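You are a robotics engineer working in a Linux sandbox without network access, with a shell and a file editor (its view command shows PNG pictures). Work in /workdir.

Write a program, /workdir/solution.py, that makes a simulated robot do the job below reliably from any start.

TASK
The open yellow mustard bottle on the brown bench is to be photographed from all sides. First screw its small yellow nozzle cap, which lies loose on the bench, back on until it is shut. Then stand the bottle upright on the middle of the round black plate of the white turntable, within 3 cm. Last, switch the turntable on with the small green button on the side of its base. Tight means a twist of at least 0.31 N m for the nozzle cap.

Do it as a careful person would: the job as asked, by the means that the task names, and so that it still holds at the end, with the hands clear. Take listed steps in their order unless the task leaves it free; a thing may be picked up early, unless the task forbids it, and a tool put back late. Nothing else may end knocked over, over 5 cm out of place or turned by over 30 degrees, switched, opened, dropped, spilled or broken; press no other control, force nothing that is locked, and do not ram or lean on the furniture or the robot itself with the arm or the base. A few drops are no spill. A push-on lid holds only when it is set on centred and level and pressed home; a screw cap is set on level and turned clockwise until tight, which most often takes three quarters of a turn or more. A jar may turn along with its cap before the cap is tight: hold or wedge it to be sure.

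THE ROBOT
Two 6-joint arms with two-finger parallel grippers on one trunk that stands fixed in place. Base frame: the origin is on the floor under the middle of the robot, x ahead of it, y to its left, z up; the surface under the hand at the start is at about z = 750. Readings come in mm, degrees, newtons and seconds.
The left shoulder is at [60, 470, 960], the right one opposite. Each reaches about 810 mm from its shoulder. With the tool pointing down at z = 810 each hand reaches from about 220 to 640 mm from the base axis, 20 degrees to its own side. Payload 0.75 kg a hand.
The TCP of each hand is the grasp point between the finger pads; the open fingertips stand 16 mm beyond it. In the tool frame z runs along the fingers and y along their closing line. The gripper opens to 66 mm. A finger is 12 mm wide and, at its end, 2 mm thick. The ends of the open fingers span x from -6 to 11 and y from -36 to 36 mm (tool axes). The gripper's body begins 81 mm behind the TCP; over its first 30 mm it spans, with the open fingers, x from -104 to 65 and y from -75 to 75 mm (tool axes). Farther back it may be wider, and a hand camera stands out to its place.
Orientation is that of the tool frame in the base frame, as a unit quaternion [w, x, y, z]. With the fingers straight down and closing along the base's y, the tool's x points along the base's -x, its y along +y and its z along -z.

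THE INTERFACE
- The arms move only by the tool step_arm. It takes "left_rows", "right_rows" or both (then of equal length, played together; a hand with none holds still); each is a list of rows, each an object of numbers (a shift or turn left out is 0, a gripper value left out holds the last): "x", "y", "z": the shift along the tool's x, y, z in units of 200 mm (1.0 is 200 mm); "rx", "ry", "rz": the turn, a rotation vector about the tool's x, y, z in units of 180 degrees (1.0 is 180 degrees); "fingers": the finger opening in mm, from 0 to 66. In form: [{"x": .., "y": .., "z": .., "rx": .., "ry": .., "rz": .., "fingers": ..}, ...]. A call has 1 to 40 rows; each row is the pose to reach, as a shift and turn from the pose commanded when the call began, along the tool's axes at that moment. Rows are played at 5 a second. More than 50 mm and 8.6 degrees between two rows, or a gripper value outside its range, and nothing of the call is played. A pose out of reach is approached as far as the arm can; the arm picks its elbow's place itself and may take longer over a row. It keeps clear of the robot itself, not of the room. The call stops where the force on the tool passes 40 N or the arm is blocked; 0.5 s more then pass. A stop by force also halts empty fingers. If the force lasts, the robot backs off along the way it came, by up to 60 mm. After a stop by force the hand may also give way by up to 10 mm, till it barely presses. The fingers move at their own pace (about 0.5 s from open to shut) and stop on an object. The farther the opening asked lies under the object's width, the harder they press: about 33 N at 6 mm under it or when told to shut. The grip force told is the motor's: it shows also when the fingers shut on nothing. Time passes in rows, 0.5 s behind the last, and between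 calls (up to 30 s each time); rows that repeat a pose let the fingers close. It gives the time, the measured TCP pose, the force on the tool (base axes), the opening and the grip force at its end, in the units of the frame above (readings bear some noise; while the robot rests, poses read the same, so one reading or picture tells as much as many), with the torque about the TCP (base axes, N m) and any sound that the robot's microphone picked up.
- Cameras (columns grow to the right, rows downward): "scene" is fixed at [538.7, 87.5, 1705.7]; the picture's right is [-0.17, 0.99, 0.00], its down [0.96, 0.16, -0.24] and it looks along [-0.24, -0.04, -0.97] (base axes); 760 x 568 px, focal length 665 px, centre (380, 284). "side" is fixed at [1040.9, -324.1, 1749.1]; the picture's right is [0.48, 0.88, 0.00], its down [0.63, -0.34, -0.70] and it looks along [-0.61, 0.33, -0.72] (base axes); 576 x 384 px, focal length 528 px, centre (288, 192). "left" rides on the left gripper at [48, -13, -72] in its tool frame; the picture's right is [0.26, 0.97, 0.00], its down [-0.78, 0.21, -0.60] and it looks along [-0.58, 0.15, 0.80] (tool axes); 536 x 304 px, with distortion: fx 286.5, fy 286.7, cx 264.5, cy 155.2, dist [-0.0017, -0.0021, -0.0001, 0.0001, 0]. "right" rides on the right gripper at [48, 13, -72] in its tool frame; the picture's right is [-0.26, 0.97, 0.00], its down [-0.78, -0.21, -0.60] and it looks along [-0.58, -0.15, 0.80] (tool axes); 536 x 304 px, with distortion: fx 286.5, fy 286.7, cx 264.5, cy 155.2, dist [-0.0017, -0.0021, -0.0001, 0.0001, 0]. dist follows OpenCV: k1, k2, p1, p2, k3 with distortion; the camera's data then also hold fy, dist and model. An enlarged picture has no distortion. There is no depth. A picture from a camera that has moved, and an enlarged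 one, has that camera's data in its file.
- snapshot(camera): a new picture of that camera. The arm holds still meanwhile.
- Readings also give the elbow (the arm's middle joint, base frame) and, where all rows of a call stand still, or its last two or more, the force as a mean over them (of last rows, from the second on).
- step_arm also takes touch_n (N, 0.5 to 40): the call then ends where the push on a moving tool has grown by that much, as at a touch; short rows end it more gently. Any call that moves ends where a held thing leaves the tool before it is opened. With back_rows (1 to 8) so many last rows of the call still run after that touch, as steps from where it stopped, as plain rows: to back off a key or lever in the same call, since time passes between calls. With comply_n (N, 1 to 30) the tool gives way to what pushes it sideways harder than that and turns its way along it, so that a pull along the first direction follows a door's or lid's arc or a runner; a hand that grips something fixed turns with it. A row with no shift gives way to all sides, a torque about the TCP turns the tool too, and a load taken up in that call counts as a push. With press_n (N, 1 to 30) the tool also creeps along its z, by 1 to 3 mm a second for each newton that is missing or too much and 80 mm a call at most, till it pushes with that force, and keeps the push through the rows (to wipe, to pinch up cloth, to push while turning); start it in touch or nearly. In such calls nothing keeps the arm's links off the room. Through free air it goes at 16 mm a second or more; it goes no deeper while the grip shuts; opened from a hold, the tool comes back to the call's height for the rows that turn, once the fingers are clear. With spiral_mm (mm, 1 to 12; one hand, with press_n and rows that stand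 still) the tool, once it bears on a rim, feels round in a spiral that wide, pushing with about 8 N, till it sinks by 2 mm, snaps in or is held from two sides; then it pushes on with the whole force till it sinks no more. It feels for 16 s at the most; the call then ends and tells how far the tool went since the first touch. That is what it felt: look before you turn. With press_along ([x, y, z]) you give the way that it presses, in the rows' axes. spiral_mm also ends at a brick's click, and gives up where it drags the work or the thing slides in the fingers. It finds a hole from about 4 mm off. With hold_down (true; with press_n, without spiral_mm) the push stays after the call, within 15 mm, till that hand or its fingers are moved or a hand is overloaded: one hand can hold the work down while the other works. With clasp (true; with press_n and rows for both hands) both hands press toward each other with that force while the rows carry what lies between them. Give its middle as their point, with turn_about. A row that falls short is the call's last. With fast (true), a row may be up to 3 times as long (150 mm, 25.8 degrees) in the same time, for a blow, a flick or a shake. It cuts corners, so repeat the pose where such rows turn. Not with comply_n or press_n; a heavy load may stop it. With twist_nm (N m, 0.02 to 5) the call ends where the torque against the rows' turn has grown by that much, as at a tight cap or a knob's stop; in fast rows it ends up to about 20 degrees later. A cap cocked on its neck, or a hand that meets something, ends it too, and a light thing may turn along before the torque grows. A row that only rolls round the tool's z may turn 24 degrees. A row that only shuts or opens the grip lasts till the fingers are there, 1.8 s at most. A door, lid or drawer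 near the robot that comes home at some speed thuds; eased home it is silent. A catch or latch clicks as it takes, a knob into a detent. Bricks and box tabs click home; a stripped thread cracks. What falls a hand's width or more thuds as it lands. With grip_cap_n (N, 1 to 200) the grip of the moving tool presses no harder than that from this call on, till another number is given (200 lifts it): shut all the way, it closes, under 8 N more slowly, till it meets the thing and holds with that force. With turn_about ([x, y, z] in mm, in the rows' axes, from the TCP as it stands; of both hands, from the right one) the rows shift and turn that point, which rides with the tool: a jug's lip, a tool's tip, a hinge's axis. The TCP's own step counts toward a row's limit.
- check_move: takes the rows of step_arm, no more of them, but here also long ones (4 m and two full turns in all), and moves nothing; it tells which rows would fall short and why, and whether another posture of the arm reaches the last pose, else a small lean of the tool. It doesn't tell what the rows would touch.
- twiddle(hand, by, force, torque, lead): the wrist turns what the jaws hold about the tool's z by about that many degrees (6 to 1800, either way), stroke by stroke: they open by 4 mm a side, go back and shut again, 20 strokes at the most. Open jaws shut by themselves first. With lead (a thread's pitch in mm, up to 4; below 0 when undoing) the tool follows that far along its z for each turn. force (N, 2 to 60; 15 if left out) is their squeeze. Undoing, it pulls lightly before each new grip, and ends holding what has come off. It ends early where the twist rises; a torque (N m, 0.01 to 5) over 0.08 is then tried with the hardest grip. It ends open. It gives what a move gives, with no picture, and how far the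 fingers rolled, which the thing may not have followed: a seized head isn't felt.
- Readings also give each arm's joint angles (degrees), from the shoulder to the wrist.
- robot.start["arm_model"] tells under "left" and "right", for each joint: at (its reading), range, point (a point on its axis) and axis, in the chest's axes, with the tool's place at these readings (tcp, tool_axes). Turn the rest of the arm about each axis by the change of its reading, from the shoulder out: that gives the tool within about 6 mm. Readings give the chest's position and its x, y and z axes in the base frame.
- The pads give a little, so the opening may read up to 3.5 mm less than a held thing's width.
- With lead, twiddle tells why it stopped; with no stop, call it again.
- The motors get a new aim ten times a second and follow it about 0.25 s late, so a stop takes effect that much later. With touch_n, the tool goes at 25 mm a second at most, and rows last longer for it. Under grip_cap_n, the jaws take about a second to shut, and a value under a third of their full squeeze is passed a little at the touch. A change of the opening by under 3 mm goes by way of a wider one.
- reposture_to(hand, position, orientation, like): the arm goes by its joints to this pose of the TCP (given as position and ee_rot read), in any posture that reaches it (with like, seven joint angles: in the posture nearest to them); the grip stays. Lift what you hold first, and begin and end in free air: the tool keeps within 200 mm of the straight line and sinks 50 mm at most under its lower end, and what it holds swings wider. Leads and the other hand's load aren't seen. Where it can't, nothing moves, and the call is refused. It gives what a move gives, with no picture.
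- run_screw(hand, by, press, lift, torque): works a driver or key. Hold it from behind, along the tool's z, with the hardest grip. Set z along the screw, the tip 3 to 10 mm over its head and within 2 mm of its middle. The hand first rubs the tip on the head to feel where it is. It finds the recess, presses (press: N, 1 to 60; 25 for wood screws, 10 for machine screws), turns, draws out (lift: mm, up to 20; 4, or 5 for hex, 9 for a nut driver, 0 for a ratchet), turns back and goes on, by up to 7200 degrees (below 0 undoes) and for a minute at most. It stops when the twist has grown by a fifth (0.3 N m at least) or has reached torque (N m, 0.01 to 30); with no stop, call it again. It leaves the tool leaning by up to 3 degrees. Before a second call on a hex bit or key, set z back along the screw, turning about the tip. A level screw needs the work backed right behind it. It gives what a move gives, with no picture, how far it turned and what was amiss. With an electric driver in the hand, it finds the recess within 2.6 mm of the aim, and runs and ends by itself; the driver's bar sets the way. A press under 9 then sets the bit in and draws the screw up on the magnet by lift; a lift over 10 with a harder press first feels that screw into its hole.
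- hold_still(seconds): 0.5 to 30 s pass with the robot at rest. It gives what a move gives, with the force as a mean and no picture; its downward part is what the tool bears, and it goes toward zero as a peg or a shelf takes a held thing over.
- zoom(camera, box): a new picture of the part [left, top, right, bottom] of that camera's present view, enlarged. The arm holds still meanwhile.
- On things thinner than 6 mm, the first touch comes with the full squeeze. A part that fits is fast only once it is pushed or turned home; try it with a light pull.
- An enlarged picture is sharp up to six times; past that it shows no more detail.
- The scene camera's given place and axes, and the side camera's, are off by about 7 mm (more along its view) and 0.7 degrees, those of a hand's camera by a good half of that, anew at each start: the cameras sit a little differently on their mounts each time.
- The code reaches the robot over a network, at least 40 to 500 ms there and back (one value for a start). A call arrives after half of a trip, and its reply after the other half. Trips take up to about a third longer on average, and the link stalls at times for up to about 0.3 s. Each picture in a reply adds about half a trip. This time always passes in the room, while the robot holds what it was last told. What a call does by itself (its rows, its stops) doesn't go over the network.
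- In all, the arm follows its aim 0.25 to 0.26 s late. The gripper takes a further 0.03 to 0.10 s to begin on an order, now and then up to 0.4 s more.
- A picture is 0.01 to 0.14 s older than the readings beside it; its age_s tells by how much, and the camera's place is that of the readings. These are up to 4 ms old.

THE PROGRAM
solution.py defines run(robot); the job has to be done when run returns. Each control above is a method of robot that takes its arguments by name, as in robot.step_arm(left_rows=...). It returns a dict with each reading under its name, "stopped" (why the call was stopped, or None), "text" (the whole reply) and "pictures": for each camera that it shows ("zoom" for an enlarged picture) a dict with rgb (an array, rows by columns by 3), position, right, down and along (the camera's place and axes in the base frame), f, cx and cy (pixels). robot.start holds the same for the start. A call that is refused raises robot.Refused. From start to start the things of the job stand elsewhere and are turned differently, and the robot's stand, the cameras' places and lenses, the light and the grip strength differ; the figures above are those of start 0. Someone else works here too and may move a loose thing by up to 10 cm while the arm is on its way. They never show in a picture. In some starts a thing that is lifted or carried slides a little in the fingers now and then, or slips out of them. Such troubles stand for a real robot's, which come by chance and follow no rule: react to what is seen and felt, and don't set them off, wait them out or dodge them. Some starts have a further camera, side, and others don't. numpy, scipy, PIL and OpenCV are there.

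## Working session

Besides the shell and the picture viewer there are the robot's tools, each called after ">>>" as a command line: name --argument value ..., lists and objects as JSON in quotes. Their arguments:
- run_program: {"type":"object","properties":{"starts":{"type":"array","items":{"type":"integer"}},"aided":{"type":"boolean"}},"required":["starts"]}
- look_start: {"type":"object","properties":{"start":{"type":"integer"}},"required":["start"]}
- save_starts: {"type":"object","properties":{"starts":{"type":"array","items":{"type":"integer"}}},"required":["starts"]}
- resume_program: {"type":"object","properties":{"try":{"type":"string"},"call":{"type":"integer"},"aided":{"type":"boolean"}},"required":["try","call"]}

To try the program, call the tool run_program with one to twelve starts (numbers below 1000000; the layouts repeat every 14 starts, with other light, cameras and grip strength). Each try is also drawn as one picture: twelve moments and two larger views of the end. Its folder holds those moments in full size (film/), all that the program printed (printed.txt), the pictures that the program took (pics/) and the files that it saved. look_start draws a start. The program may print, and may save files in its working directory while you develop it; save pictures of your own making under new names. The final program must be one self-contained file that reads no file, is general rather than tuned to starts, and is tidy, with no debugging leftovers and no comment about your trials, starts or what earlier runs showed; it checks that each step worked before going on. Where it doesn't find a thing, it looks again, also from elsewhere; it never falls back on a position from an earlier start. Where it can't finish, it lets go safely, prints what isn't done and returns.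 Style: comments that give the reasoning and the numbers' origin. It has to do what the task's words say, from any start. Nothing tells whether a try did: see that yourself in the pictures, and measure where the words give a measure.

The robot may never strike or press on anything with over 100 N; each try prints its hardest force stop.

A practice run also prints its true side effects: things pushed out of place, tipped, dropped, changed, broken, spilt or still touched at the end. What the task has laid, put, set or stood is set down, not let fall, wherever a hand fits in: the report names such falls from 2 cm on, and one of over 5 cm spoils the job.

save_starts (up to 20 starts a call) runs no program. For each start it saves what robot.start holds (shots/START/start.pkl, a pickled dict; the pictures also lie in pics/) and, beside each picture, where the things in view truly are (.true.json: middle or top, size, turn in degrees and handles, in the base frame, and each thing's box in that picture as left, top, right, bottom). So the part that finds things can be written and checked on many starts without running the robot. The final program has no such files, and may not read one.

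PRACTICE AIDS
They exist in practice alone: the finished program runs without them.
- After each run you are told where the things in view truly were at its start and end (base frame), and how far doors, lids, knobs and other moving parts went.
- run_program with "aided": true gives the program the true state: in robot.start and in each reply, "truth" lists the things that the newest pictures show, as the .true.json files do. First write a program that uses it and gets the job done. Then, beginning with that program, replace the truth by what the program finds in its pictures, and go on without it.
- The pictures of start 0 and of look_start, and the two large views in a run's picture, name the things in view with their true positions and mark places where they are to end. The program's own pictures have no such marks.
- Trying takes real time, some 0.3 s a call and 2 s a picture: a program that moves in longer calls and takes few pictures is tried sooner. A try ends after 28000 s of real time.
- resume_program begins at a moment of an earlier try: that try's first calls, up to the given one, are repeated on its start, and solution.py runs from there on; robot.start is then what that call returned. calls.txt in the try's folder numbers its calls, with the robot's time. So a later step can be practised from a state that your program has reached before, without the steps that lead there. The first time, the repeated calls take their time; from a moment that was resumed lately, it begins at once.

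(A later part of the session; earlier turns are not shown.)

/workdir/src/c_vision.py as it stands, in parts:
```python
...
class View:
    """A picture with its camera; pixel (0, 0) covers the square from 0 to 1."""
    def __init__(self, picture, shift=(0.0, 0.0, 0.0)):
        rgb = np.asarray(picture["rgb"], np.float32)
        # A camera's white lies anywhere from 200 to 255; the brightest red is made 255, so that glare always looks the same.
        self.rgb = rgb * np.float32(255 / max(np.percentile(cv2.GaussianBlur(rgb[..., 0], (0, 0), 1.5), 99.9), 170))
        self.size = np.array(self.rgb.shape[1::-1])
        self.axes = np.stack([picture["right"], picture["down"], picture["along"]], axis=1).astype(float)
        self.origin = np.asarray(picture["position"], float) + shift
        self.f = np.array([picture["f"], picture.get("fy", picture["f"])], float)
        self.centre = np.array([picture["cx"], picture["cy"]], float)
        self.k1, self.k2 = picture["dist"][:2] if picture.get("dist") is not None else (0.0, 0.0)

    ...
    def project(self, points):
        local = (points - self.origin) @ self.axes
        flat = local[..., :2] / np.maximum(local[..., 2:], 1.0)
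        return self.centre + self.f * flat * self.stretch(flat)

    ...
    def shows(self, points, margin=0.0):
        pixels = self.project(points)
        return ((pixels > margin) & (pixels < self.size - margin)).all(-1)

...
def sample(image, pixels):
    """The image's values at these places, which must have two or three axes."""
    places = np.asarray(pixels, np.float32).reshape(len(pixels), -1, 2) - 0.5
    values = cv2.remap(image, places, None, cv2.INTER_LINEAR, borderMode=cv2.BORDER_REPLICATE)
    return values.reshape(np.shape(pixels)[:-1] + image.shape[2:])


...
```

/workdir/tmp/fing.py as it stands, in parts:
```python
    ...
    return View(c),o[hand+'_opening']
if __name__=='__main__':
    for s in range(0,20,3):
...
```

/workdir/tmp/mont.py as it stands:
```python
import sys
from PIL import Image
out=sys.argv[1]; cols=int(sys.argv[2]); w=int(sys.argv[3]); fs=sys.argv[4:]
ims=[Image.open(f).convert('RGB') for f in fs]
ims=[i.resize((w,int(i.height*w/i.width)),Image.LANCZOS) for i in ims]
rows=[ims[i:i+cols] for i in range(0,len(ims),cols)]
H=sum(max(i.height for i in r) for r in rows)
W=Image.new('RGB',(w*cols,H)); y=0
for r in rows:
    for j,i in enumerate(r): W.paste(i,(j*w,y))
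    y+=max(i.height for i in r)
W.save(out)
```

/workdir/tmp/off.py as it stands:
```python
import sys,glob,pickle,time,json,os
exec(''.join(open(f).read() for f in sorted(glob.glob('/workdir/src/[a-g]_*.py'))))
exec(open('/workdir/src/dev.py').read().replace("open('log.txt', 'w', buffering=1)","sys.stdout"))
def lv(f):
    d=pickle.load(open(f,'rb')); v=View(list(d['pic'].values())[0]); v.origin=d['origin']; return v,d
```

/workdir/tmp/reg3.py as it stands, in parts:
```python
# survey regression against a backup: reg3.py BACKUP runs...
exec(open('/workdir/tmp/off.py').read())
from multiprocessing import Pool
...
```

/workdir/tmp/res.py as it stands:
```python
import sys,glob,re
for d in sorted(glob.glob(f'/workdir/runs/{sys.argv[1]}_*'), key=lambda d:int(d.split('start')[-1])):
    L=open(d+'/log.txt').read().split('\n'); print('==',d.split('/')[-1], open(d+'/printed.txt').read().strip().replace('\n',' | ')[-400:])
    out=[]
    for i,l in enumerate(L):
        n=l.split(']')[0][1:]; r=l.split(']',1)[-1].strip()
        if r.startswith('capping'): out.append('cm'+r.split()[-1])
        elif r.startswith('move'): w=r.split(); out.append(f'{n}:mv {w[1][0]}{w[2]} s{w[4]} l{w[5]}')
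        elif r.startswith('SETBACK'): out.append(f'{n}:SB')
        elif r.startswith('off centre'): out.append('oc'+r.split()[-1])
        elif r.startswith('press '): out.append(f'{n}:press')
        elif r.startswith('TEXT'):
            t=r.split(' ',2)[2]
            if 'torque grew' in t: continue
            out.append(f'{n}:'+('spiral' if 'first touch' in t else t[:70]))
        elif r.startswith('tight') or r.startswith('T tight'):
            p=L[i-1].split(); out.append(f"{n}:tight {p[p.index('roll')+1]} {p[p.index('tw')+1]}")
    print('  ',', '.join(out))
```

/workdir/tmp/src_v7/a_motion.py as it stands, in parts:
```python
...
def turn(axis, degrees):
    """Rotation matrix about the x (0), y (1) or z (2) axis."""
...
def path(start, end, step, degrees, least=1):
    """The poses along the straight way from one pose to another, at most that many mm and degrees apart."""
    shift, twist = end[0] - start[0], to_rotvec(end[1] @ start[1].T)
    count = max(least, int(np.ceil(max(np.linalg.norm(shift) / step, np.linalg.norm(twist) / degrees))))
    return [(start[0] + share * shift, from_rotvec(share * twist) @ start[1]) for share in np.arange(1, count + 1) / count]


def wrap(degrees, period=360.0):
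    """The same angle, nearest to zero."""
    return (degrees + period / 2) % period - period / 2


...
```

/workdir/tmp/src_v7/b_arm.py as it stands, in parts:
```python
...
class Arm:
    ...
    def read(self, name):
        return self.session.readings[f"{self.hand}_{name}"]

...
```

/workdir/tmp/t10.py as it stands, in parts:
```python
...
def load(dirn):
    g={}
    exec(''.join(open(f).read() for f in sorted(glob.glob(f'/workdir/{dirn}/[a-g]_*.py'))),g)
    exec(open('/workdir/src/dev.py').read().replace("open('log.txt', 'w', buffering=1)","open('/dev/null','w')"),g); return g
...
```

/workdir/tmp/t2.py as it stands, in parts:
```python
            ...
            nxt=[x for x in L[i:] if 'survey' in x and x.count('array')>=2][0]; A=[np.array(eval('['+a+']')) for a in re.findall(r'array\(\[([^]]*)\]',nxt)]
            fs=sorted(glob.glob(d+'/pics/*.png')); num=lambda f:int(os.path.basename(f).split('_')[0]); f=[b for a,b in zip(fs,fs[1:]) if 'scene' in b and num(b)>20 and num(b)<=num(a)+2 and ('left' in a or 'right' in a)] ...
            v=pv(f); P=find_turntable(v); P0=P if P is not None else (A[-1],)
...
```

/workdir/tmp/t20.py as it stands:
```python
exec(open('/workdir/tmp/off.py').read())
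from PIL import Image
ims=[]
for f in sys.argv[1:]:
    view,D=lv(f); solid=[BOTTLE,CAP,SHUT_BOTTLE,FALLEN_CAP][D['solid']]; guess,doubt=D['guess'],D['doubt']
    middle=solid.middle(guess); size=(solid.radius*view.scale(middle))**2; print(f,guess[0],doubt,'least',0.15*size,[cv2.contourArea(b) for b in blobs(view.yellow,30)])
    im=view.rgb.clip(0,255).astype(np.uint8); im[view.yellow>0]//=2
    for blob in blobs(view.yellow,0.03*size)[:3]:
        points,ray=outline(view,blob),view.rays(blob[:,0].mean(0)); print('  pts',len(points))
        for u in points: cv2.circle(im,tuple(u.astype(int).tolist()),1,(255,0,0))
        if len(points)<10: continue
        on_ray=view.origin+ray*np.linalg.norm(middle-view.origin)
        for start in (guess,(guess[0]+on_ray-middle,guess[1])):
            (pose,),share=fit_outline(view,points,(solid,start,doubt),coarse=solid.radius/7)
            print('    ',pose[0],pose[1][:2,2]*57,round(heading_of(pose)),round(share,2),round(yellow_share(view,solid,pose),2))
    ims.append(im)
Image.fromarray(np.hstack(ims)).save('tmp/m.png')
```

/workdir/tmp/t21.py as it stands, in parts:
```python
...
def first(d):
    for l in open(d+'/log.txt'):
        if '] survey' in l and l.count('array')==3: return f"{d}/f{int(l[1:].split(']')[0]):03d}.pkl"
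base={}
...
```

>>> run_program --starts '[167,169,172,173,174,175,176,177,178,179,180,181]'

```text
start 167: the program ran to its end; ended at 362 s after 247 calls; force stops 0; side effects: none; picture: runs/051_start167/film.png
truly, at the start (base frame, mm): mustard bottle middle [377.0, 12.0, 830.0], turned 180.0 degrees; photo turntable top [570.0, 150.0, 797.0], turned 0.0 degrees; turntable button middle [473.0, 92.0, 769.0], slid to -0.0 (shut 0.0, open 2.0); turntable plate middle [570.0, 150.0, 793.0], turned to -0.0 degrees (shut 0.0, open 90.0); nozzle cap middle [351.0, -180.0, 767.0], turned 180.0 degrees; photo turntable middle [570.0, 150.0, 768.0], turned -90.0 degrees; battery pack middle [676.0, 150.0, 769.0], turned -90.0 degrees; soup can middle [571.0, -280.0, 801.0], turned 180.0 degrees
truly, at the end (base frame, mm): mustard bottle middle [565.0, 151.0, 877.0], turned 45.0 degrees; photo turntable top [570.0, 150.0, 797.0], turned -70.0 degrees; turntable button middle [473.0, 92.0, 769.0], slid to -0.0 (shut 0.0, open 2.0)
truly, parts that move: turntable button slides from 0 (shut) to 2 (open) mm: -0 at the start, -0 to 1.2 on the way, -0 at the end; turntable plate turns from 0 (shut) to 90 (open) degrees: -0 at the start, -0 to 177.5 on the way, 177.5 at the end

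start 169: the program ran to its end; ended at 476 s after 291 calls; force stops 0; side effects: none; picture: runs/051_start169/film.png
truly, at the start (base frame, mm): mustard bottle middle [444.0, -171.0, 830.0], turned 180.0 degrees; photo turntable top [470.0, 100.0, 797.0], turned 0.0 degrees; turntable button middle [373.0, 42.0, 769.0], slid to -0.0 (shut 0.0, open 2.0); turntable plate middle [470.0, 100.0, 793.0], turned to -0.0 degrees (shut 0.0, open 90.0); photo turntable middle [470.0, 100.0, 768.0], turned -90.0 degrees; soup can middle [519.0, -330.0, 801.0], turned 180.0 degrees; battery pack middle [576.0, 100.0, 769.0], turned -90.0 degrees; nozzle cap middle [299.0, -230.0, 767.0], turned 180.0 degrees
truly, at the end (base frame, mm): mustard bottle middle [471.0, 98.0, 877.0], turned -110.0 degrees; photo turntable top [470.0, 100.0, 797.0], turned -33.0 degrees; turntable button middle [373.0, 42.0, 769.0], slid to -0.0 (shut 0.0, open 2.0); soup can middle [519.0, -330.0, 801.0], turned 180.0 degrees
truly, parts that move: turntable button slides from 0 (shut) to 2 (open) mm: -0 at the start, -0 to 1.1 on the way, -0 at the end; turntable plate turns from 0 (shut) to 90 (open) degrees: -0 at the start, -0.6 to 191.5 on the way, 191.5 at the end

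start 172: the program ran to its end; ended at 501 s after 324 calls; force stops 0; side effects: none; picture: runs/051_start172/film.png
truly, at the start (base frame, mm): mustard bottle middle [563.0, -51.0, 830.0], turned 180.0 degrees; photo turntable top [470.0, 200.0, 797.0], turned 0.0 degrees; turntable button middle [373.0, 142.0, 769.0], slid to -0.0 (shut 0.0, open 2.0); nozzle cap middle [400.0, -99.0, 767.0], turned 180.0 degrees; turntable plate middle [470.0, 200.0, 793.0], turned to -0.0 degrees (shut 0.0, open 90.0); photo turntable middle [470.0, 200.0, 768.0], turned -90.0 degrees; soup can middle [620.0, -199.0, 801.0], turned 180.0 degrees; battery pack middle [576.0, 200.0, 769.0], turned -90.0 degrees
truly, at the end (base frame, mm): mustard bottle middle [472.0, 183.0, 877.0], turned -121.0 degrees; photo turntable top [470.0, 200.0, 797.0], turned -54.0 degrees; turntable button middle [373.0, 142.0, 769.0], slid to -0.0 (shut 0.0, open 2.0); nozzle cap middle [472.0, 183.0, 966.0], turned 79.0 degrees
truly, parts that move: turntable button slides from 0 (shut) to 2 (open) mm: -0 at the start, -0 to 0.8 on the way, -0 at the end; turntable plate turns from 0 (shut) to 90 (open) degrees: -0 at the start, -0.1 to 173.2 on the way, 173.2 at the end

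start 173: the program ran to its end; ended at 480 s after 281 calls; force stops 0; side effects: none; picture: runs/051_start173/film.png
truly, at the start (base frame, mm): mustard bottle middle [370.0, 26.0, 830.0], turned 180.0 degrees; photo turntable top [520.0, 200.0, 797.0], turned 0.0 degrees; turntable button middle [423.0, 142.0, 769.0], slid to -0.0 (shut 0.0, open 2.0); nozzle cap middle [308.0, -130.0, 767.0], turned -180.0 degrees; turntable plate middle [520.0, 200.0, 793.0], turned to -0.0 degrees (shut 0.0, open 90.0); soup can middle [528.0, -230.0, 801.0], turned 180.0 degrees; photo turntable middle [520.0, 200.0, 768.0], turned -90.0 degrees; battery pack middle [626.0, 200.0, 769.0], turned -90.0 degrees
truly, at the end (base frame, mm): mustard bottle middle [520.0, 197.0, 877.0], turned 107.0 degrees; photo turntable top [520.0, 200.0, 797.0], turned -13.0 degrees; turntable button middle [423.0, 142.0, 769.0], slid to -0.0 (shut 0.0, open 2.0); nozzle cap middle [520.0, 197.0, 966.0], turned 70.0 degrees
truly, parts that move: turntable button slides from 0 (shut) to 2 (open) mm: -0 at the start, -0 to 1.2 on the way, -0 at the end; turntable plate turns from 0 (shut) to 90 (open) degrees: -0 at the start, -0 to 200.9 on the way, 200.9 at the end

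start 174: the program ran to its end; ended at 424 s after 240 calls; force stops 0; side effects: none; picture: runs/051_start174/film.png
truly, at the start (base frame, mm): mustard bottle middle [389.0, -147.0, 830.0], turned 180.0 degrees; photo turntable top [470.0, 150.0, 797.0], turned 0.0 degrees; turntable button middle [373.0, 92.0, 769.0], slid to -0.0 (shut 0.0, open 2.0); turntable plate middle [470.0, 150.0, 793.0], turned to -0.0 degrees (shut 0.0, open 90.0); photo turntable middle [470.0, 150.0, 768.0], turned -90.0 degrees; battery pack middle [576.0, 150.0, 769.0], turned -90.0 degrees; nozzle cap middle [400.0, -245.0, 767.0], turned -180.0 degrees
truly, at the end (base frame, mm): mustard bottle middle [476.0, 146.0, 877.0], turned -70.0 degrees; photo turntable top [470.0, 150.0, 797.0], turned -14.0 degrees; turntable button middle [373.0, 92.0, 769.0], slid to -0.0 (shut 0.0, open 2.0); nozzle cap middle [476.0, 146.0, 966.0], turned -169.0 degrees
truly, parts that move: turntable button slides from 0 (shut) to 2 (open) mm: -0 at the start, -0 to 1.3 on the way, -0 at the end; turntable plate turns from 0 (shut) to 90 (open) degrees: -0 at the start, -0.6 to 198 on the way, 198 at the end

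start 175: the program ran to its end; ended at 381 s after 246 calls; force stops 0; side effects: none; picture: runs/051_start175/film.png
truly, at the start (base frame, mm): mustard bottle middle [391.0, -55.0, 830.0], turned 180.0 degrees; photo turntable top [470.0, 150.0, 797.0], turned 0.0 degrees; turntable button middle [373.0, 92.0, 769.0], slid to -0.0 (shut 0.0, open 2.0); nozzle cap middle [287.0, -180.0, 767.0], turned -180.0 degrees; soup can middle [507.0, -280.0, 801.0], turned 180.0 degrees; turntable plate middle [470.0, 150.0, 793.0], turned to -0.0 degrees (shut 0.0, open 90.0); photo turntable middle [470.0, 150.0, 768.0], turned -90.0 degrees; battery pack middle [576.0, 150.0, 769.0], turned -90.0 degrees
truly, at the end (base frame, mm): mustard bottle middle [465.0, 142.0, 877.0], turned -126.0 degrees; photo turntable top [470.0, 150.0, 797.0], turned -71.0 degrees; turntable button middle [373.0, 92.0, 769.0], slid to -0.0 (shut 0.0, open 2.0); soup can middle [507.0, -280.0, 801.0], turned 180.0 degrees; nozzle cap middle [465.0, 142.0, 966.0], turned 17.0 degrees
truly, parts that move: turntable button slides from 0 (shut) to 2 (open) mm: -0 at the start, -0 to 0.8 on the way, -0 at the end; turntable plate turns from 0 (shut) to 90 (open) degrees: -0 at the start, -0.6 to 167.5 on the way, 167.5 at the end

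start 176: the program ran to its end; ended at 397 s after 252 calls; force stops 0; side effects: none; picture: runs/051_start176/film.png
truly, at the start (base frame, mm): mustard bottle middle [453.0, -168.0, 830.0], turned 180.0 degrees; photo turntable top [470.0, 100.0, 797.0], turned 0.0 degrees; turntable button middle [373.0, 42.0, 769.0], slid to -0.0 (shut 0.0, open 2.0); turntable plate middle [470.0, 100.0, 793.0], turned to -0.0 degrees (shut 0.0, open 90.0); photo turntable middle [470.0, 100.0, 768.0], turned -90.0 degrees; battery pack middle [576.0, 100.0, 769.0], turned -90.0 degrees; nozzle cap middle [353.0, -230.0, 767.0], turned 180.0 degrees
truly, at the end (base frame, mm): mustard bottle middle [477.0, 93.0, 877.0], turned -98.0 degrees; photo turntable top [470.0, 100.0, 797.0], turned -40.0 degrees; turntable button middle [373.0, 42.0, 769.0], slid to -0.0 (shut 0.0, open 2.0)
truly, parts that move: turntable button slides from 0 (shut) to 2 (open) mm: -0 at the start, -0 to 1.6 on the way, -0 at the end; turntable plate turns from 0 (shut) to 90 (open) degrees: -0 at the start, -0.5 to 187.8 on the way, 187.8 at the end

start 177: the program ran to its end; ended at 374 s after 241 calls; force stops 0; side effects: none; picture: runs/051_start177/film.png
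truly, at the start (base frame, mm): mustard bottle middle [327.0, -112.0, 830.0], turned 180.0 degrees; photo turntable top [470.0, 200.0, 797.0], turned 0.0 degrees; turntable button middle [373.0, 142.0, 769.0], slid to -0.0 (shut 0.0, open 2.0); turntable plate middle [470.0, 200.0, 793.0], turned to -0.0 degrees (shut 0.0, open 90.0); photo turntable middle [470.0, 200.0, 768.0], turned -90.0 degrees; nozzle cap middle [400.0, -235.0, 767.0], turned -180.0 degrees; battery pack middle [576.0, 200.0, 769.0], turned -90.0 degrees
truly, at the end (base frame, mm): mustard bottle middle [473.0, 195.0, 877.0], turned -102.0 degrees; photo turntable top [470.0, 200.0, 797.0], turned -50.0 degrees; turntable button middle [373.0, 142.0, 769.0], slid to -0.0 (shut 0.0, open 2.0); nozzle cap middle [473.0, 195.0, 966.0], turned 161.0 degrees
truly, parts that move: turntable button slides from 0 (shut) to 2 (open) mm: -0 at the start, -0 to 0.9 on the way, -0 at the end; turntable plate turns from 0 (shut) to 90 (open) degrees: -0 at the start, -0.6 to 191.3 on the way, 191.3 at the end

start 178: the program ran to its end; ended at 737 s after 410 calls; force stops 0; side effects: none; picture: runs/051_start178/film.png
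truly, at the start (base frame, mm): mustard bottle middle [316.0, -46.0, 830.0], turned 180.0 degrees; photo turntable top [520.0, 200.0, 797.0], turned 0.0 degrees; turntable button middle [423.0, 142.0, 769.0], slid to -0.0 (shut 0.0, open 2.0); nozzle cap middle [319.0, -130.0, 767.0], turned -180.0 degrees; soup can middle [539.0, -230.0, 801.0], turned 180.0 degrees; turntable plate middle [520.0, 200.0, 793.0], turned to -0.0 degrees (shut 0.0, open 90.0); photo turntable middle [520.0, 200.0, 768.0], turned -90.0 degrees
truly, at the end (base frame, mm): mustard bottle middle [527.0, 194.0, 877.0], turned -61.0 degrees; photo turntable top [520.0, 200.0, 797.0], turned 1.0 degrees; turntable button middle [423.0, 142.0, 769.0], slid to -0.0 (shut 0.0, open 2.0); nozzle cap middle [527.0, 194.0, 966.0], turned 65.0 degrees
truly, parts that move: turntable button slides from 0 (shut) to 2 (open) mm: -0 at the start, -0 to 1.2 on the way, -0 at the end; turntable plate turns from 0 (shut) to 90 (open) degrees: -0 at the start, -0 to 208.6 on the way, 208.6 at the end
Setback: the bottle slides in the fingers.
Setback: the cap slides in the fingers.
Setback: the cap slides in the fingers.

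start 179: the program ran to its end; ended at 416 s after 244 calls; force stops 0; side effects: none; picture: runs/051_start179/film.png
truly, at the start (base frame, mm): mustard bottle middle [484.0, -122.0, 830.0], turned 180.0 degrees; photo turntable top [470.0, 100.0, 797.0], turned 0.0 degrees; turntable button middle [373.0, 42.0, 769.0], slid to -0.0 (shut 0.0, open 2.0); turntable plate middle [470.0, 100.0, 793.0], turned to -0.0 degrees (shut 0.0, open 90.0); nozzle cap middle [341.0, -230.0, 767.0], turned 180.0 degrees; photo turntable middle [470.0, 100.0, 768.0], turned -90.0 degrees; soup can middle [561.0, -330.0, 801.0], turned 180.0 degrees; battery pack middle [576.0, 100.0, 769.0], turned -90.0 degrees
truly, at the end (base frame, mm): mustard bottle middle [475.0, 93.0, 877.0], turned -87.0 degrees; photo turntable top [470.0, 100.0, 797.0], turned -30.0 degrees; turntable button middle [373.0, 42.0, 769.0], slid to -0.0 (shut 0.0, open 2.0)
truly, parts that move: turntable button slides from 0 (shut) to 2 (open) mm: -0 at the start, -0 to 1.4 on the way, -0 at the end; turntable plate turns from 0 (shut) to 90 (open) degrees: -0 at the start, -0 to 196.7 on the way, 196.7 at the end

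start 180: the program ran to its end; ended at 431 s after 267 calls; force stops 0; side effects: none; picture: runs/051_start180/film.png
truly, at the start (base frame, mm): mustard bottle middle [378.0, -150.0, 830.0], turned 180.0 degrees; photo turntable top [420.0, 100.0, 797.0], turned 0.0 degrees; turntable plate middle [420.0, 100.0, 793.0], turned to -0.0 degrees (shut 0.0, open 90.0); photo turntable middle [420.0, 100.0, 768.0], turned -90.0 degrees; battery pack middle [526.0, 100.0, 769.0], turned -90.0 degrees; nozzle cap middle [417.0, -230.0, 767.0], turned -180.0 degrees; soup can middle [637.0, -330.0, 801.0], turned 180.0 degrees
truly, at the end (base frame, mm): mustard bottle middle [425.0, 103.0, 877.0], turned -86.0 degrees; photo turntable top [420.0, 100.0, 797.0], turned -39.0 degrees; turntable button middle [323.0, 42.0, 769.0], slid to -0.0 (shut 0.0, open 2.0)
truly, parts that move: turntable plate turns from 0 (shut) to 90 (open) degrees: -0 at the start, -0 to 186.4 on the way, 186.4 at the end; turntable button slides from 0 (shut) to 2 (open) mm: -0 at the start, -0 to 0.9 on the way, -0 at the end

start 181: the program ran to its end; ended at 503 s after 319 calls; force stops 0; side effects: none; picture: runs/051_start181/film.png
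truly, at the start (base frame, mm): mustard bottle middle [377.0, 12.0, 830.0], turned 180.0 degrees; photo turntable top [570.0, 150.0, 797.0], turned 0.0 degrees; turntable button middle [473.0, 92.0, 769.0], slid to -0.0 (shut 0.0, open 2.0); nozzle cap middle [351.0, -180.0, 767.0], turned 180.0 degrees; turntable plate middle [570.0, 150.0, 793.0], turned to -0.0 degrees (shut 0.0, open 90.0); soup can middle [571.0, -280.0, 801.0], turned 180.0 degrees; photo turntable middle [570.0, 150.0, 768.0], turned -90.0 degrees; battery pack middle [676.0, 150.0, 769.0], turned -90.0 degrees
truly, at the end (base frame, mm): mustard bottle middle [565.0, 150.0, 877.0], turned -117.0 degrees; photo turntable top [570.0, 150.0, 797.0], turned -55.0 degrees; turntable button middle [473.0, 92.0, 769.0], slid to -0.0 (shut 0.0, open 2.0)
truly, parts that move: turntable button slides from 0 (shut) to 2 (open) mm: -0 at the start, -0 to 0.9 on the way, -0 at the end; turntable plate turns from 0 (shut) to 90 (open) degrees: -0 at the start, -0 to 183.8 on the way, 183.8 at the end
Setback: the left camera does not find the bottle.
Setback: the green button is lost from view.
Setback: the green button is lost from view.
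Setback: the green button is lost from view.
Setback: the green button is lost from view.
Setback: the green button is lost from view.
```

```bash
cd /workdir; python3 tmp/res.py 051; grep -n "SETBACK\|press \|button w" runs/051_start181/log.txt
```

```text
== 051_start167 
   cm-22.0, 6:mv l55 s0 l30, cm21.0, 156:tight 360.1 0.67, oc287, 168:mv l40 s40 l90, oc5, 225:press, 239:heard: click, oc6
== 051_start169 
   cm-82.0, 6:mv r70 s0 l30, cm32.0, 101:spiral, 120:spiral, 202:tight 360.1 0.64, oc205, 213:mv l40 s0 l90, oc2, 266:press, 283:heard: click, oc2
== 051_start172 
   cm-70.0, 5:mv r55 s80 l30, cm-8.0, 48:mv l55 s0 l30, cm8.0, 81:mv l55 s0 l30, cm10.0, 234:tight 349.6 0.66, oc255, 245:mv l40 s0 l90, oc18, 301:press, 316:heard: click, oc17
== 051_start173 
   cm-29.0, 6:mv l55 s0 l30, cm19.0, 186:tight 355.2 0.65, oc282, 197:mv l40 s0 l90, oc3, 253:press, 273:heard: click, oc1
== 051_start174 
   cm-52.0, 6:mv r70 s0 l30, cm39.0, 150:tight 343.6 0.69, oc260, 162:mv l25 s0 l90, oc7, 219:press, 232:heard: click, oc6
== 051_start175 
   cm-10.0, 6:mv r55 s0 l30, cm24.0, 156:tight 347.8 0.65, oc211, 168:mv l25 s0 l90, oc9, 223:press, 238:heard: click, oc11
== 051_start176 
   cm-88.0, 6:mv r70 s0 l30, cm31.0, 158:tight 360.1 0.65, oc211, 170:mv l40 s0 l90, oc9, 224:press, 244:heard: click, oc9
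== 051_start177 
   cm-31.0, 6:mv r70 s0 l30, cm43.0, 150:tight 357.0 0.68, oc271, 162:mv l25 s0 l90, oc5, 220:press, 233:heard: click, oc6
== 051_start178 Setback: the bottle slides in the fingers. | Setback: the cap slides in the fingers. | Setback: the cap slides in the fingers.
   cm-22.0, 6:mv r70 s0 l30, 29:SB, cm-22.0, 33:mv r70 s0 l30, cm22.0, 122:SB, cm18.0, 187:SB, cm8.0, 322:tight 358.2 0.64, oc290, 333:mv l40 s0 l90, oc10, 387:press, 402:heard: click, oc8
== 051_start179 
   cm-65.0, 5:mv r55 s0 l30, cm32.0, 93:spiral, 157:tight 356.6 0.66, oc212, 169:mv l25 s0 l90, oc8, 223:press, 236:heard: click, oc9
== 051_start180 
   cm-44.0, 6:mv r55 s0 l30, cm0.0, 47:mv r55 s0 l30, cm13.0, 179:tight 351.0 0.63, oc218, 190:mv l10 s0 l90, oc5, 243:press, 259:heard: click, oc5
== 051_start181 Setback: the left camera does not find the bottle. | Setback: the green button is lost from view. | Setback: the green button is lost from view. | Setback: the green button is lost from view. | Setback: the green button is lost from view. | Setback: the green button is lost from view.
   cm-22.0, 7:mv r55 s0 l30, cm21.0, 56:SB, cm21.0, 167:tight 353.1 0.66, oc249, 179:mv l40 s0 l90, oc4, 234:press, 239:SB, oc4, 247:press, 252:SB, oc4, 260:press, 265:SB, oc4, 273:press, 278:SB, oc4, 286:press, 291:SB, oc4, 299:press, 311:heard: click, oc5
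66:[56] SETBACK the left camera does not find the bottle
272:[234] press left 55 [462.6  75.3 769. ]
275:[237]     button w 19.1 aspect 0.73
277:[239] SETBACK the green button is lost from view
286:[247] press left 55 [462.6  75.3 769. ]
289:[250]     button w 19.1 aspect 0.74
291:[252] SETBACK the green button is lost from view
300:[260] press left 55 [462.6  75.3 769. ]
303:[263]     button w 19.0 aspect 0.75
305:[265] SETBACK the green button is lost from view
314:[273] press left 55 [462.6  75.3 769. ]
317:[276]     button w 18.5 aspect 0.79
319:[278] SETBACK the green button is lost from view
328:[286] press left 55 [462.6  75.3 769. ]
331:[289]     button w 19.0 aspect 0.73
333:[291] SETBACK the green button is lost from view
342:[299] press left 55 [462.6  75.3 769. ]
345:[302]     button w 19.4 aspect 0.74
347:[304]     button w 17.8 aspect 0.67
349:[306]     button w 19.3 aspect 0.69
```

```bash
cd /workdir && ls runs/051_start181/pics | sed -n 1,400p | tr '\n' ' ' | cut -c1-1500; echo; sed -n 60,67p runs/051_start181/log.txt; sed -n 272,278p runs/051_start181/log.txt;  grep -n "^23[6-9]\|^5[4-7]" runs/051_start181/calls.txt; python3 tmp/t20.py runs/051_start181/f056.pkl
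```

```text
000_left.json 000_left.png 000_right.json 000_right.png 000_scene.json 000_scene.png 000_side.json 000_side.png 003_right.json 003_right.png 007_left.json 007_left.png 008_scene.json 008_scene.png 012_right.json 012_right.png 014_right.json 014_right.png 017_right.json 017_right.png 019_right.json 019_right.png 024_right.json 024_right.png 026_right.json 026_right.png 029_right.json 029_right.png 031_right.json 031_right.png 033_right.json 033_right.png 036_right.json 036_right.png 053_scene.json 053_scene.png 056_right.json 056_right.png 059_right.json 059_right.png 061_right.json 061_right.png 068_left.json 068_left.png 073_scene.json 073_scene.png 076_right.json 076_right.png 079_right.json 079_right.png 081_right.json 081_right.png 088_left.json 088_left.png 090_left.json 090_left.png 092_left.json 092_left.png 095_left.json 095_left.png 102_right.json 102_right.png 104_right.json 104_right.png 107_right.json 107_right.png 109_right.json 109_right.png 111_right.json 111_right.png 113_right.json 113_right.png 116_right.json 116_right.png 118_right.json 118_right.png 121_right.json 121_right.png 123_right.json 123_right.png 125_right.json 125_right.png 134_right.json 134_right.png 149_right.json 149_right.png 151_right.json 151_right.png 153_right.json 153_right.png 171_right.json 171_right.png 173_right.json 173_right.png 213_scene.json 213_scene.png 216_left.json 216_left.png 218_left.json 218_left.png 220_left.json 220_left.png 222_left.json 222_left.png 226_left.json 22

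[51]     fit bottle [0.96, 0.96] [382.2 -16.2 750.5] up [ 0.8 -2.2] hd -83
[52]    mv r [ 343.5  -99.5 1062.3] err [ 1.3 -0.6  2.3] [-0.1 -0.1  0.1] q [53 23 58  0 99 50] 66.1 
[53]    mv r [ 262.1 -519.1 1076.5] err [ 2.1  0.9 -3.5] [0.3 1.2 0.1] q [-14 -28 113   0  96   1] 66.1 
[54]    mv l [ 376.1   84.4 1053.3] err [ 0.4  1.8 -6.7] [0.6 0.6 0.4] q [ 32   9 113 -80 -55  59] 65.7 
[55]    mv l [375.9  81.2 870.2] err [ 0.2 -1.4  1.9] [ 0.2  0.  -0.2] q [ 32  35 117 -63 -65  25] 65.7 
[56]     fit bottle []
[56] SETBACK the left camera does not find the bottle
[57]    mv l [376.8  81.3 869.3] err [ 1.1 -1.3  1. ] [-0.2 -0.6  0. ] q [ 32  36 117 -63 -66  24] 65.7 
[234] press left 55 [462.6  75.3 769. ]
[235]    mv l [ 392.7   78.6 1051.7] err [-1.6  2.8 -8.3] [1.3 1.  0.1] q [ 61  19  73 -31  74  65] 66.0 
[236]    mv l [392.9  75.9 852.3] err [-1.4  0.1 -0.4] [-0.2  0.1  0. ] q [ 61  31  95 -44  45  90] 66.0 
[237]     button w 19.1 aspect 0.73
[238]    mv l [430.2 109.1 798.2] err [0.7 1.2 0.2] [-0.1 -0.  -0.3] q [ 55  36  98 -52  36  95] 66.0 
[239] SETBACK the green button is lost from view
[240]    mv l [397.1 107.4 835.8] err [-0.4 -0.8 -2.2] [ 0.2 -0.   0.2] q [ 58  29 102 -49  41  94] 66.0 
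54:54 72.0 s reposture_to
55:55 74.3 s step_arm
56:56 74.5 s snapshot
57:57 76.0 s step_arm
236:236 376.0 s step_arm
237:237 376.1 s snapshot
238:238 378.2 s step_arm
239:239 378.4 s snapshot
runs/051_start181/f056.pkl [381.5 -43.3 750. ] [30. 30. 15.  4.  4.  5.] least 2903.3186611955753 [14512.0, 61.0, 59.5]
  pts 95
     [382.6 -39.6 762.8] [ 1.4 -0.1] -86 0.08 0.05
     [433.7 -29.2 774.6] [0.1 1.2] -88 0.38 0.99
```

```bash
cd /workdir && cp tmp/m.png tmp/m1.png && ls runs/051_start181/pics | grep left.png | tail -22 | tr '\n' ' ' && python3 - <<'E'
import glob,os
fs=sorted(glob.glob('/workdir/runs/051_start181/pics/*_left.png'),key=lambda f:int(os.path.basename(f).split('_')[0]))
os.system('python3 tmp/mont.py tmp/m0.png 2 800 tmp/m1.png runs/051_start181/f237.png runs/051_start181/f302.png runs/051_start181/f304.png')
E
```

```text
229_left.png 231_left.png 233_left.png 235_left.png 237_left.png 239_left.png 241_left.png 243_left.png 245_left.png 273_left.png 275_left.png 286_left.png 288_left.png 299_left.png 301_left.png 312_left.png 314_left.png 325_left.png 327_left.png 338_left.png 340_left.png 342_left.png 
```

View /workdir/tmp/m0.png

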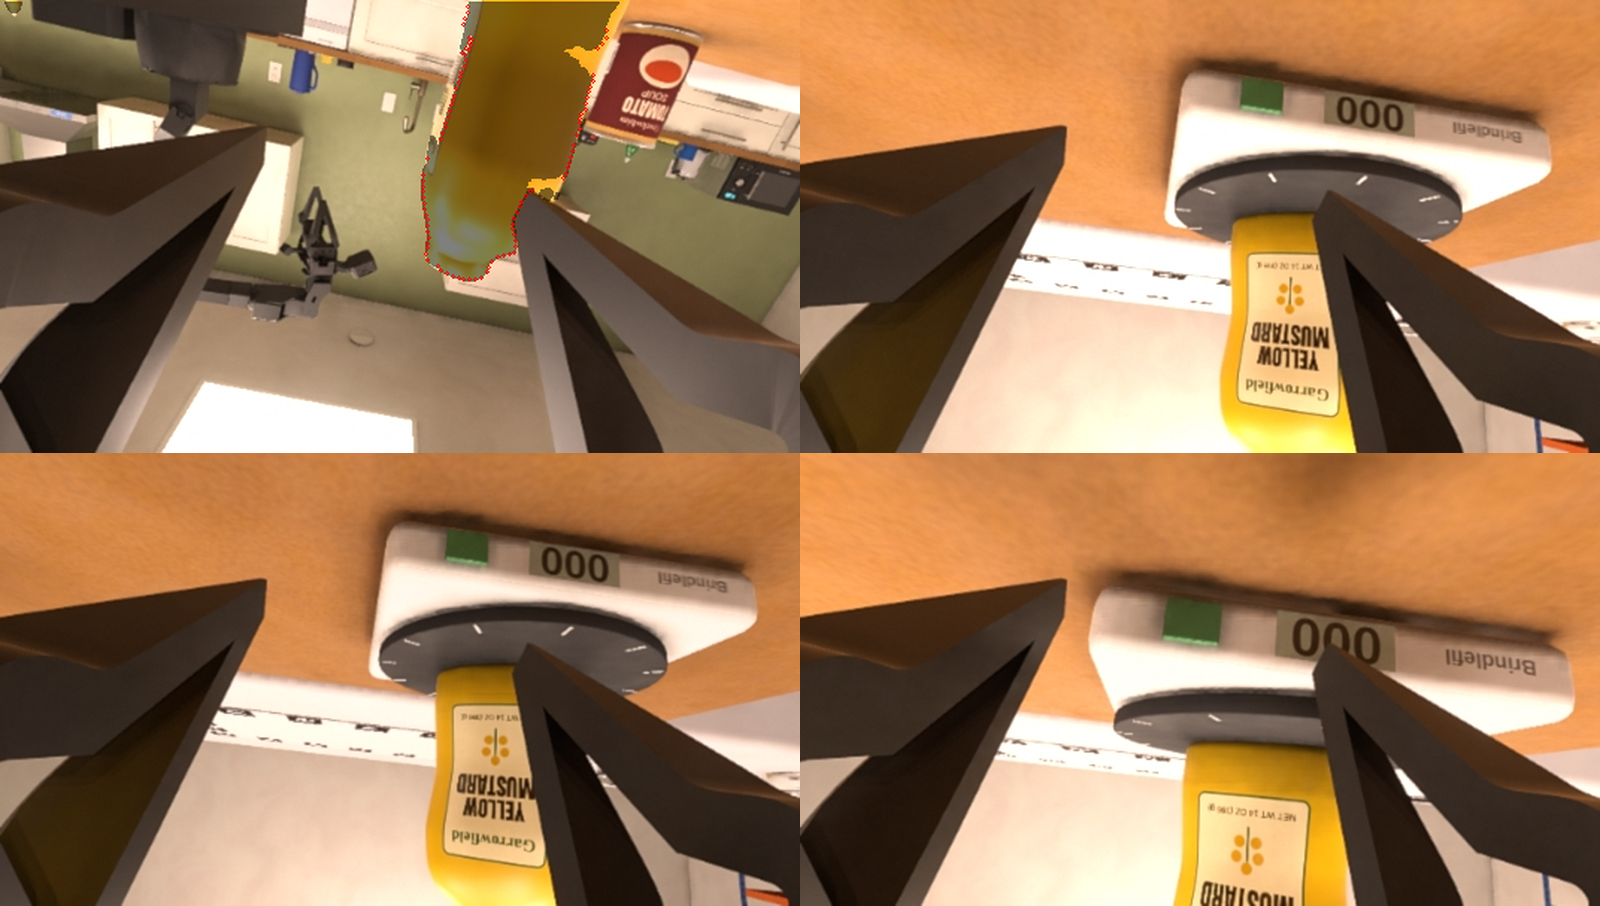

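```bash
cd /workdir && cat runs/051_start181/pics/275_left.json; echo; cat > tmp/btn.py <<'E'
# replay of the button pictures
exec(open('/workdir/tmp/off.py').read())
import re
from PIL import Image
def dbutton(view,width,area): LAST[:]=[round(float(width),1),round(float(area/width**2),2)]
LAST=[]
def pic(f):
    d=json.load(open(f[:-4]+'.json')); d['rgb']=np.asarray(Image.open(f).convert('RGB')); return d
def series(run):
    L=open(run+'/log.txt').read().split('\n'); idx=[i for i,l in enumerate(L) if '] press ' in l]
    if not idx: return
    m=re.match(r'\[(\d+)\] press (\w+) \d+ \[(.*)\]',L[idx[-1]]); hand=m[2]; pos=np.array(m[3].split(),float)
    sv=[l for l in L[:idx[-1]] if '] survey ' in l][-1]; hd=int(re.findall(r', (-?\d+)\)',sv)[-1])
    fs=sorted(glob.glob(run+'/pics/*.png'),key=lambda f:int(os.path.basename(f).split('_')[0]))
    out=[]
    for f in fs[::-1]:
        if f.endswith(f'_{hand}.png'):
            d=json.load(open(f[:-4]+'.json'))
            if d['position'][2]<900 and np.linalg.norm(np.subtract(d['position'],pos))<230 and d['position'][0]<pos[0]-60 and abs(d['position'][1]-pos[1])<60 and d['along'][0]>0.7: out.insert(0,f)
            else: break
    return out,(pos,turn(2,wrap(hd,90)))
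if __name__=='__main__' and sys.argv[1]=='ratio':
  for run in sorted(r for g in sys.argv[2:] for r in glob.glob(f'runs/{g}_*')):
    s=series(run)
    if not s: continue
    row=[]
    for f in s[0][:3]:
        v=View(pic(f)); guess=s[1]
        across, down = np.meshgrid(np.arange(-130, 130, 0.25), np.arange(60, -60, -0.25))
        plane = guess[0] + np.dstack([0 * across, across, down]) @ guess[1].T
        red, green, blue = cv2.GaussianBlur(sample(v.rgb, v.project(plane)), (0, 0), 1.5).transpose(2, 0, 1)+1
        r=green/np.maximum(red,blue)*v.shows(plane,2); b=cv2.GaussianBlur(r.astype(np.float32),(0,0),10); i,j=np.unravel_index(b.argmax(),b.shape)
        far=np.hypot(*(np.indices(b.shape)-np.array([i,j])[:,None,None]))
        row.append(f"{b.max():.2f} side {b[i,max(j-72,0)]:.2f} {b[i,min(j+72,1039)]:.2f} next {b[far>90].max():.2f} g{green[i,j]:.0f}")
    print(run[5:],len(s[0]),' | '.join(row))
E
time python3 tmp/btn.py ratio 040 042 044 049 050 051
```

```text
{"position": [348.6, 96.8, 829.5], "right": [-0.1968, 0.9691, -0.149], "down": [0.2964, 0.2037, 0.933], "along": [0.9346, 0.1396, -0.3273], "f": 286.5, "cx": 264.5, "cy": 155.2, "fy": 286.7, "dist": [-0.0017, -0.0021, -0.0001, 0.0001, 0], "model": "radial", "age_s": 0.05}
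040_start112 3 1.39 side 0.86 0.87 next 1.00 g81 | 1.33 side 0.93 0.84 next 1.00 g69 | 1.33 side 0.82 0.82 next 0.95 g55
040_start113 3 1.33 side 0.83 0.83 next 0.94 g77 | 1.26 side 0.83 0.80 next 0.95 g72 | 1.26 side 0.75 0.81 next 0.94 g61
040_start114 3 1.41 side 0.90 0.89 next 1.00 g69 | 1.38 side 0.88 0.87 next 1.00 g65 | 1.39 side 0.83 0.86 next 1.00 g59
040_start115 3 1.49 side 0.90 0.90 next 1.01 g71 | 1.45 side 0.89 0.88 next 1.00 g60 | 1.47 side 0.84 0.89 next 1.01 g61
040_start116 4 1.42 side 0.89 0.93 next 1.01 g76 | 1.38 side 0.87 0.87 next 1.01 g70 | 1.34 side 0.84 0.86 next 1.00 g65
040_start117 3 1.35 side 0.88 0.86 next 1.00 g110 | 1.33 side 0.85 0.87 next 1.00 g100 | 1.32 side 0.78 0.86 next 1.00 g90
040_start118 3 1.44 side 0.89 0.88 next 0.98 g67 | 1.38 side 0.90 0.87 next 0.98 g62 | 1.40 side 0.88 0.86 next 0.98 g58
040_start119 3 1.33 side 0.87 0.86 next 1.01 g78 | 1.32 side 0.83 0.86 next 1.00 g83 | 1.35 side 0.79 0.84 next 0.99 g76
040_start120 4 1.48 side 0.93 0.92 next 1.01 g75 | 1.45 side 0.91 0.91 next 1.01 g66 | 1.47 side 0.87 0.91 next 1.01 g78
040_start121 3 1.37 side 0.88 0.87 next 1.00 g75 | 1.32 side 0.89 0.87 next 1.00 g79 | 1.33 side 0.83 0.85 next 1.00 g65
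040_start123 4 1.33 side 0.85 0.84 next 1.00 g72 | 1.26 side 0.84 0.83 next 0.99 g59 | 1.30 side 0.76 0.82 next 0.98 g55
042_start124 3 1.42 side 0.89 0.88 next 1.00 g80 | 1.40 side 0.83 0.88 next 1.00 g78 | 1.44 side 0.80 0.86 next 0.98 g74
042_start125 3 1.42 side 0.89 0.89 next 1.00 g70 | 1.37 side 0.90 0.89 next 1.00 g82 | 1.37 side 0.87 0.87 next 1.00 g71
042_start126 3 1.41 side 0.89 0.89 next 1.00 g82 | 1.38 side 0.87 0.85 next 1.00 g68 | 1.36 side 0.84 0.83 next 0.97 g60
042_start127 4 1.44 side 0.90 0.89 next 1.00 g78 | 1.39 side 0.87 0.88 next 1.00 g70 | 1.44 side 0.83 0.87 next 1.00 g71
042_start128 3 1.45 side 0.91 0.90 next 1.00 g82 | 1.41 side 0.86 0.90 next 1.00 g77 | 1.47 side 0.84 0.88 next 0.99 g75
042_start129 3 1.46 side 0.90 0.88 next 0.98 g77 | 1.43 side 0.85 0.87 next 0.97 g69 | 1.48 side 0.83 0.87 next 0.97 g68
042_start130 3 1.42 side 0.90 0.89 next 1.00 g88 | 1.37 side 0.86 0.87 next 1.00 g71 | 1.39 side 0.83 0.87 next 1.00 g74
042_start131 3 1.45 side 0.92 0.90 next 1.00 g81 | 1.39 side 0.89 0.90 next 1.00 g71 | 1.43 side 0.84 0.89 next 1.00 g73
042_start132 4 1.50 side 0.94 0.93 next 1.00 g79 | 1.43 side 0.94 0.92 next 1.00 g77 | 1.46 side 0.90 0.90 next 1.00 g70
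042_start133 3 1.41 side 0.89 0.89 next 0.98 g81 | 1.35 side 0.87 0.88 next 1.00 g79 | 1.38 side 0.83 0.86 next 0.99 g74
042_start134 3 1.37 side 0.86 0.84 next 0.94 g66 | 1.30 side 0.84 0.83 next 0.94 g57 | 1.37 side 0.77 0.82 next 0.93 g56
042_start135 3 1.30 side 0.85 0.84 next 0.99 g74 | 1.26 side 0.84 0.82 next 1.00 g66 | 1.28 side 0.76 0.80 next 0.96 g57
044_start136 3 1.43 side 0.89 0.91 next 1.00 g71 | 1.39 side 0.91 0.89 next 1.00 g71 | 1.35 side 0.87 0.86 next 1.00 g59
044_start137 3 1.37 side 0.87 0.86 next 0.99 g74 | 1.26 side 0.85 0.85 next 1.00 g64 | 1.32 side 0.79 0.85 next 0.99 g70
044_start138 4 1.39 side 0.87 0.86 next 1.00 g76 | 1.37 side 0.86 0.85 next 0.97 g65 | 1.40 side 0.84 0.85 next 0.98 g58
044_start139 3 1.40 side 0.89 0.89 next 1.00 g81 | 1.39 side 0.91 0.89 next 1.00 g95 | 1.35 side 0.86 0.87 next 1.00 g73
044_start140 3 1.50 side 0.89 0.88 next 0.96 g68 | 1.43 side 0.88 0.87 next 0.96 g60 | 1.45 side 0.86 0.87 next 0.96 g59
044_start141 3 1.40 side 0.94 0.87 next 1.00 g70 | 1.36 side 0.90 0.85 next 1.00 g62 | 1.34 side 0.86 0.84 next 1.00 g61
044_start143 4 1.43 side 0.88 0.87 next 0.98 g68 | 1.40 side 0.83 0.87 next 0.97 g63 | 1.42 side 0.83 0.86 next 1.00 g63
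044_start144 3 1.48 side 0.92 0.90 next 1.01 g71 | 1.40 side 0.88 0.89 next 1.00 g70 | 1.44 side 0.86 0.89 next 1.00 g64
044_start145 3 1.34 side 0.88 0.86 next 1.00 g84 | 1.30 side 0.84 0.86 next 1.00 g84 | 1.33 side 0.81 0.85 next 1.00 g71
044_start146 4 1.47 side 0.89 0.90 next 1.00 g70 | 1.37 side 0.89 0.89 next 1.00 g60 | 1.43 side 0.83 0.89 next 1.00 g64
044_start147 4 1.39 side 0.86 0.86 next 1.00 g82 | 1.34 side 0.85 0.85 next 1.00 g74 | 1.36 side 0.86 0.85 next 0.99 g71
049_start148 4 1.34 side 0.85 0.85 next 1.00 g88 | 1.31 side 0.80 0.84 next 1.00 g78 | 1.31 side 0.76 0.82 next 0.95 g62
049_start149 3 1.47 side 0.92 0.91 next 1.00 g75 | 1.37 side 0.92 0.90 next 1.00 g64 | 1.43 side 0.86 0.89 next 1.00 g72
049_start150 4 1.45 side 0.90 0.90 next 0.98 g68 | 1.39 side 0.91 0.89 next 0.99 g66 | 1.36 side 0.86 0.87 next 0.98 g52
049_start151 3 1.43 side 0.89 0.89 next 1.01 g74 | 1.33 side 0.89 0.88 next 1.01 g62 | 1.40 side 0.81 0.88 next 1.00 g64
049_start152 0 
049_start153 3 1.42 side 0.89 0.90 next 0.99 g78 | 1.41 side 0.90 0.88 next 0.99 g71 | 1.37 side 0.86 0.87 next 0.99 g64
049_start154 3 1.44 side 0.90 0.89 next 1.00 g80 | 1.39 side 0.85 0.87 next 0.98 g66 | 1.44 side 0.82 0.87 next 0.97 g67
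049_start155 3 1.49 side 0.91 0.99 next 1.00 g74 | 1.45 side 0.90 0.90 next 1.00 g69 | 1.42 side 0.90 0.87 next 1.00 g64
049_start156 3 1.43 side 0.90 0.89 next 0.99 g78 | 1.39 side 0.85 0.88 next 1.00 g74 | 1.42 side 0.84 0.87 next 0.99 g72
049_start157 4 1.48 side 0.92 0.91 next 1.00 g80 | 1.46 side 0.88 0.91 next 1.00 g77 | 1.49 side 0.88 0.90 next 1.00 g79
049_start158 3 1.38 side 0.87 0.87 next 1.00 g72 | 1.33 side 0.83 0.85 next 1.00 g73 | 1.39 side 0.81 0.84 next 0.98 g59
049_start159 4 1.45 side 0.90 0.91 next 1.01 g65 | 1.38 side 0.93 0.88 next 1.01 g62 | 1.41 side 0.95 0.88 next 1.01 g63
050_start160 3 1.41 side 0.88 0.87 next 1.00 g79 | 1.37 side 0.85 0.86 next 0.98 g66 | 1.34 side 0.84 0.83 next 0.99 g64
050_start161 4 1.49 side 0.90 0.91 next 1.00 g78 | 1.53 side 0.91 0.91 next 0.98 g77 | 1.49 side 0.89 0.89 next 0.98 g64
050_start162 4 1.46 side 0.91 0.92 next 1.00 g74 | 1.46 side 0.89 0.92 next 1.00 g69 | 1.42 side 0.86 0.89 next 1.00 g62
050_start163 3 1.45 side 0.90 0.90 next 1.00 g74 | 1.38 side 0.91 0.87 next 1.00 g62 | 1.38 side 0.88 0.85 next 0.98 g55
050_start164 4 1.43 side 0.91 0.90 next 1.00 g75 | 1.37 side 0.91 0.89 next 0.99 g68 | 1.37 side 0.87 0.88 next 0.99 g70
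050_start165 3 1.38 side 0.88 0.87 next 1.00 g84 | 1.37 side 0.86 0.88 next 1.00 g74 | 1.33 side 0.80 0.86 next 0.97 g64
050_start166 3 1.42 side 0.88 0.88 next 1.00 g83 | 1.44 side 0.87 0.88 next 1.00 g87 | 1.39 side 0.81 0.87 next 1.00 g86
050_start168 3 1.38 side 0.86 0.86 next 0.98 g77 | 1.39 side 0.82 0.86 next 0.96 g72 | 1.39 side 0.79 0.83 next 0.96 g65
050_start169 4 1.43 side 0.89 0.88 next 0.98 g72 | 1.42 side 0.86 0.86 next 0.98 g64 | 1.40 side 0.88 0.84 next 0.97 g55
050_start170 4 1.49 side 0.92 0.93 next 0.99 g79 | 1.48 side 0.93 0.91 next 0.99 g76 | 1.44 side 0.89 0.88 next 0.99 g64
050_start171 3 1.44 side 0.89 0.89 next 0.99 g77 | 1.47 side 0.87 0.90 next 0.98 g72 | 1.47 side 0.84 0.87 next 0.97 g64
051_start167 3 1.35 side 0.87 0.87 next 0.97 g74 | 1.31 side 0.85 0.86 next 0.97 g70 | 1.30 side 0.82 0.85 next 0.97 g71
051_start169 4 1.43 side 0.89 0.88 next 0.98 g73 | 1.40 side 0.86 0.87 next 1.00 g67 | 1.39 side 0.86 0.84 next 0.97 g53
051_start172 3 1.45 side 0.92 0.91 next 1.00 g88 | 1.43 side 0.88 0.92 next 1.00 g78 | 1.43 side 0.84 0.89 next 1.00 g77
051_start173 5 1.43 side 0.91 0.90 next 0.98 g73 | 1.45 side 0.89 0.91 next 1.00 g74 | 1.42 side 0.85 0.90 next 0.98 g67
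051_start174 3 1.28 side 0.80 0.80 next 0.93 g63 | 1.26 side 0.80 0.79 next 0.92 g57 | 1.23 side 0.79 0.78 next 0.91 g48
051_start175 3 1.47 side 0.92 0.91 next 1.01 g84 | 1.49 side 0.92 0.91 next 1.00 g82 | 1.45 side 0.84 0.88 next 0.99 g67
051_start176 5 1.48 side 0.91 0.91 next 1.00 g80 | 1.50 side 0.90 0.91 next 1.00 g82 | 1.44 side 0.86 0.90 next 1.00 g78
051_start177 3 1.32 side 0.85 0.86 next 1.00 g77 | 1.28 side 0.83 0.84 next 0.95 g63 | 1.29 side 0.78 0.81 next 0.94 g59
051_start178 3 1.38 side 0.89 0.88 next 0.99 g77 | 1.28 side 0.89 0.87 next 1.00 g67 | 1.31 side 0.83 0.84 next 0.99 g65
051_start179 3 1.36 side 0.87 0.86 next 1.00 g72 | 1.31 side 0.86 0.86 next 0.99 g64 | 1.31 side 0.84 0.83 next 0.98 g57
051_start180 4 1.44 side 0.89 0.88 next 1.01 g75 | 1.46 side 0.87 0.88 next 0.99 g75 | 1.46 side 0.82 0.86 next 0.99 g63
051_start181 13 1.24 side 0.81 0.80 next 1.00 g87 | 1.20 side 0.81 0.81 next 1.00 g91 | 1.25 side 0.81 0.80 next 1.00 g81
real	0m20.365s
user	0m18.587s
sys	0m1.495s
```

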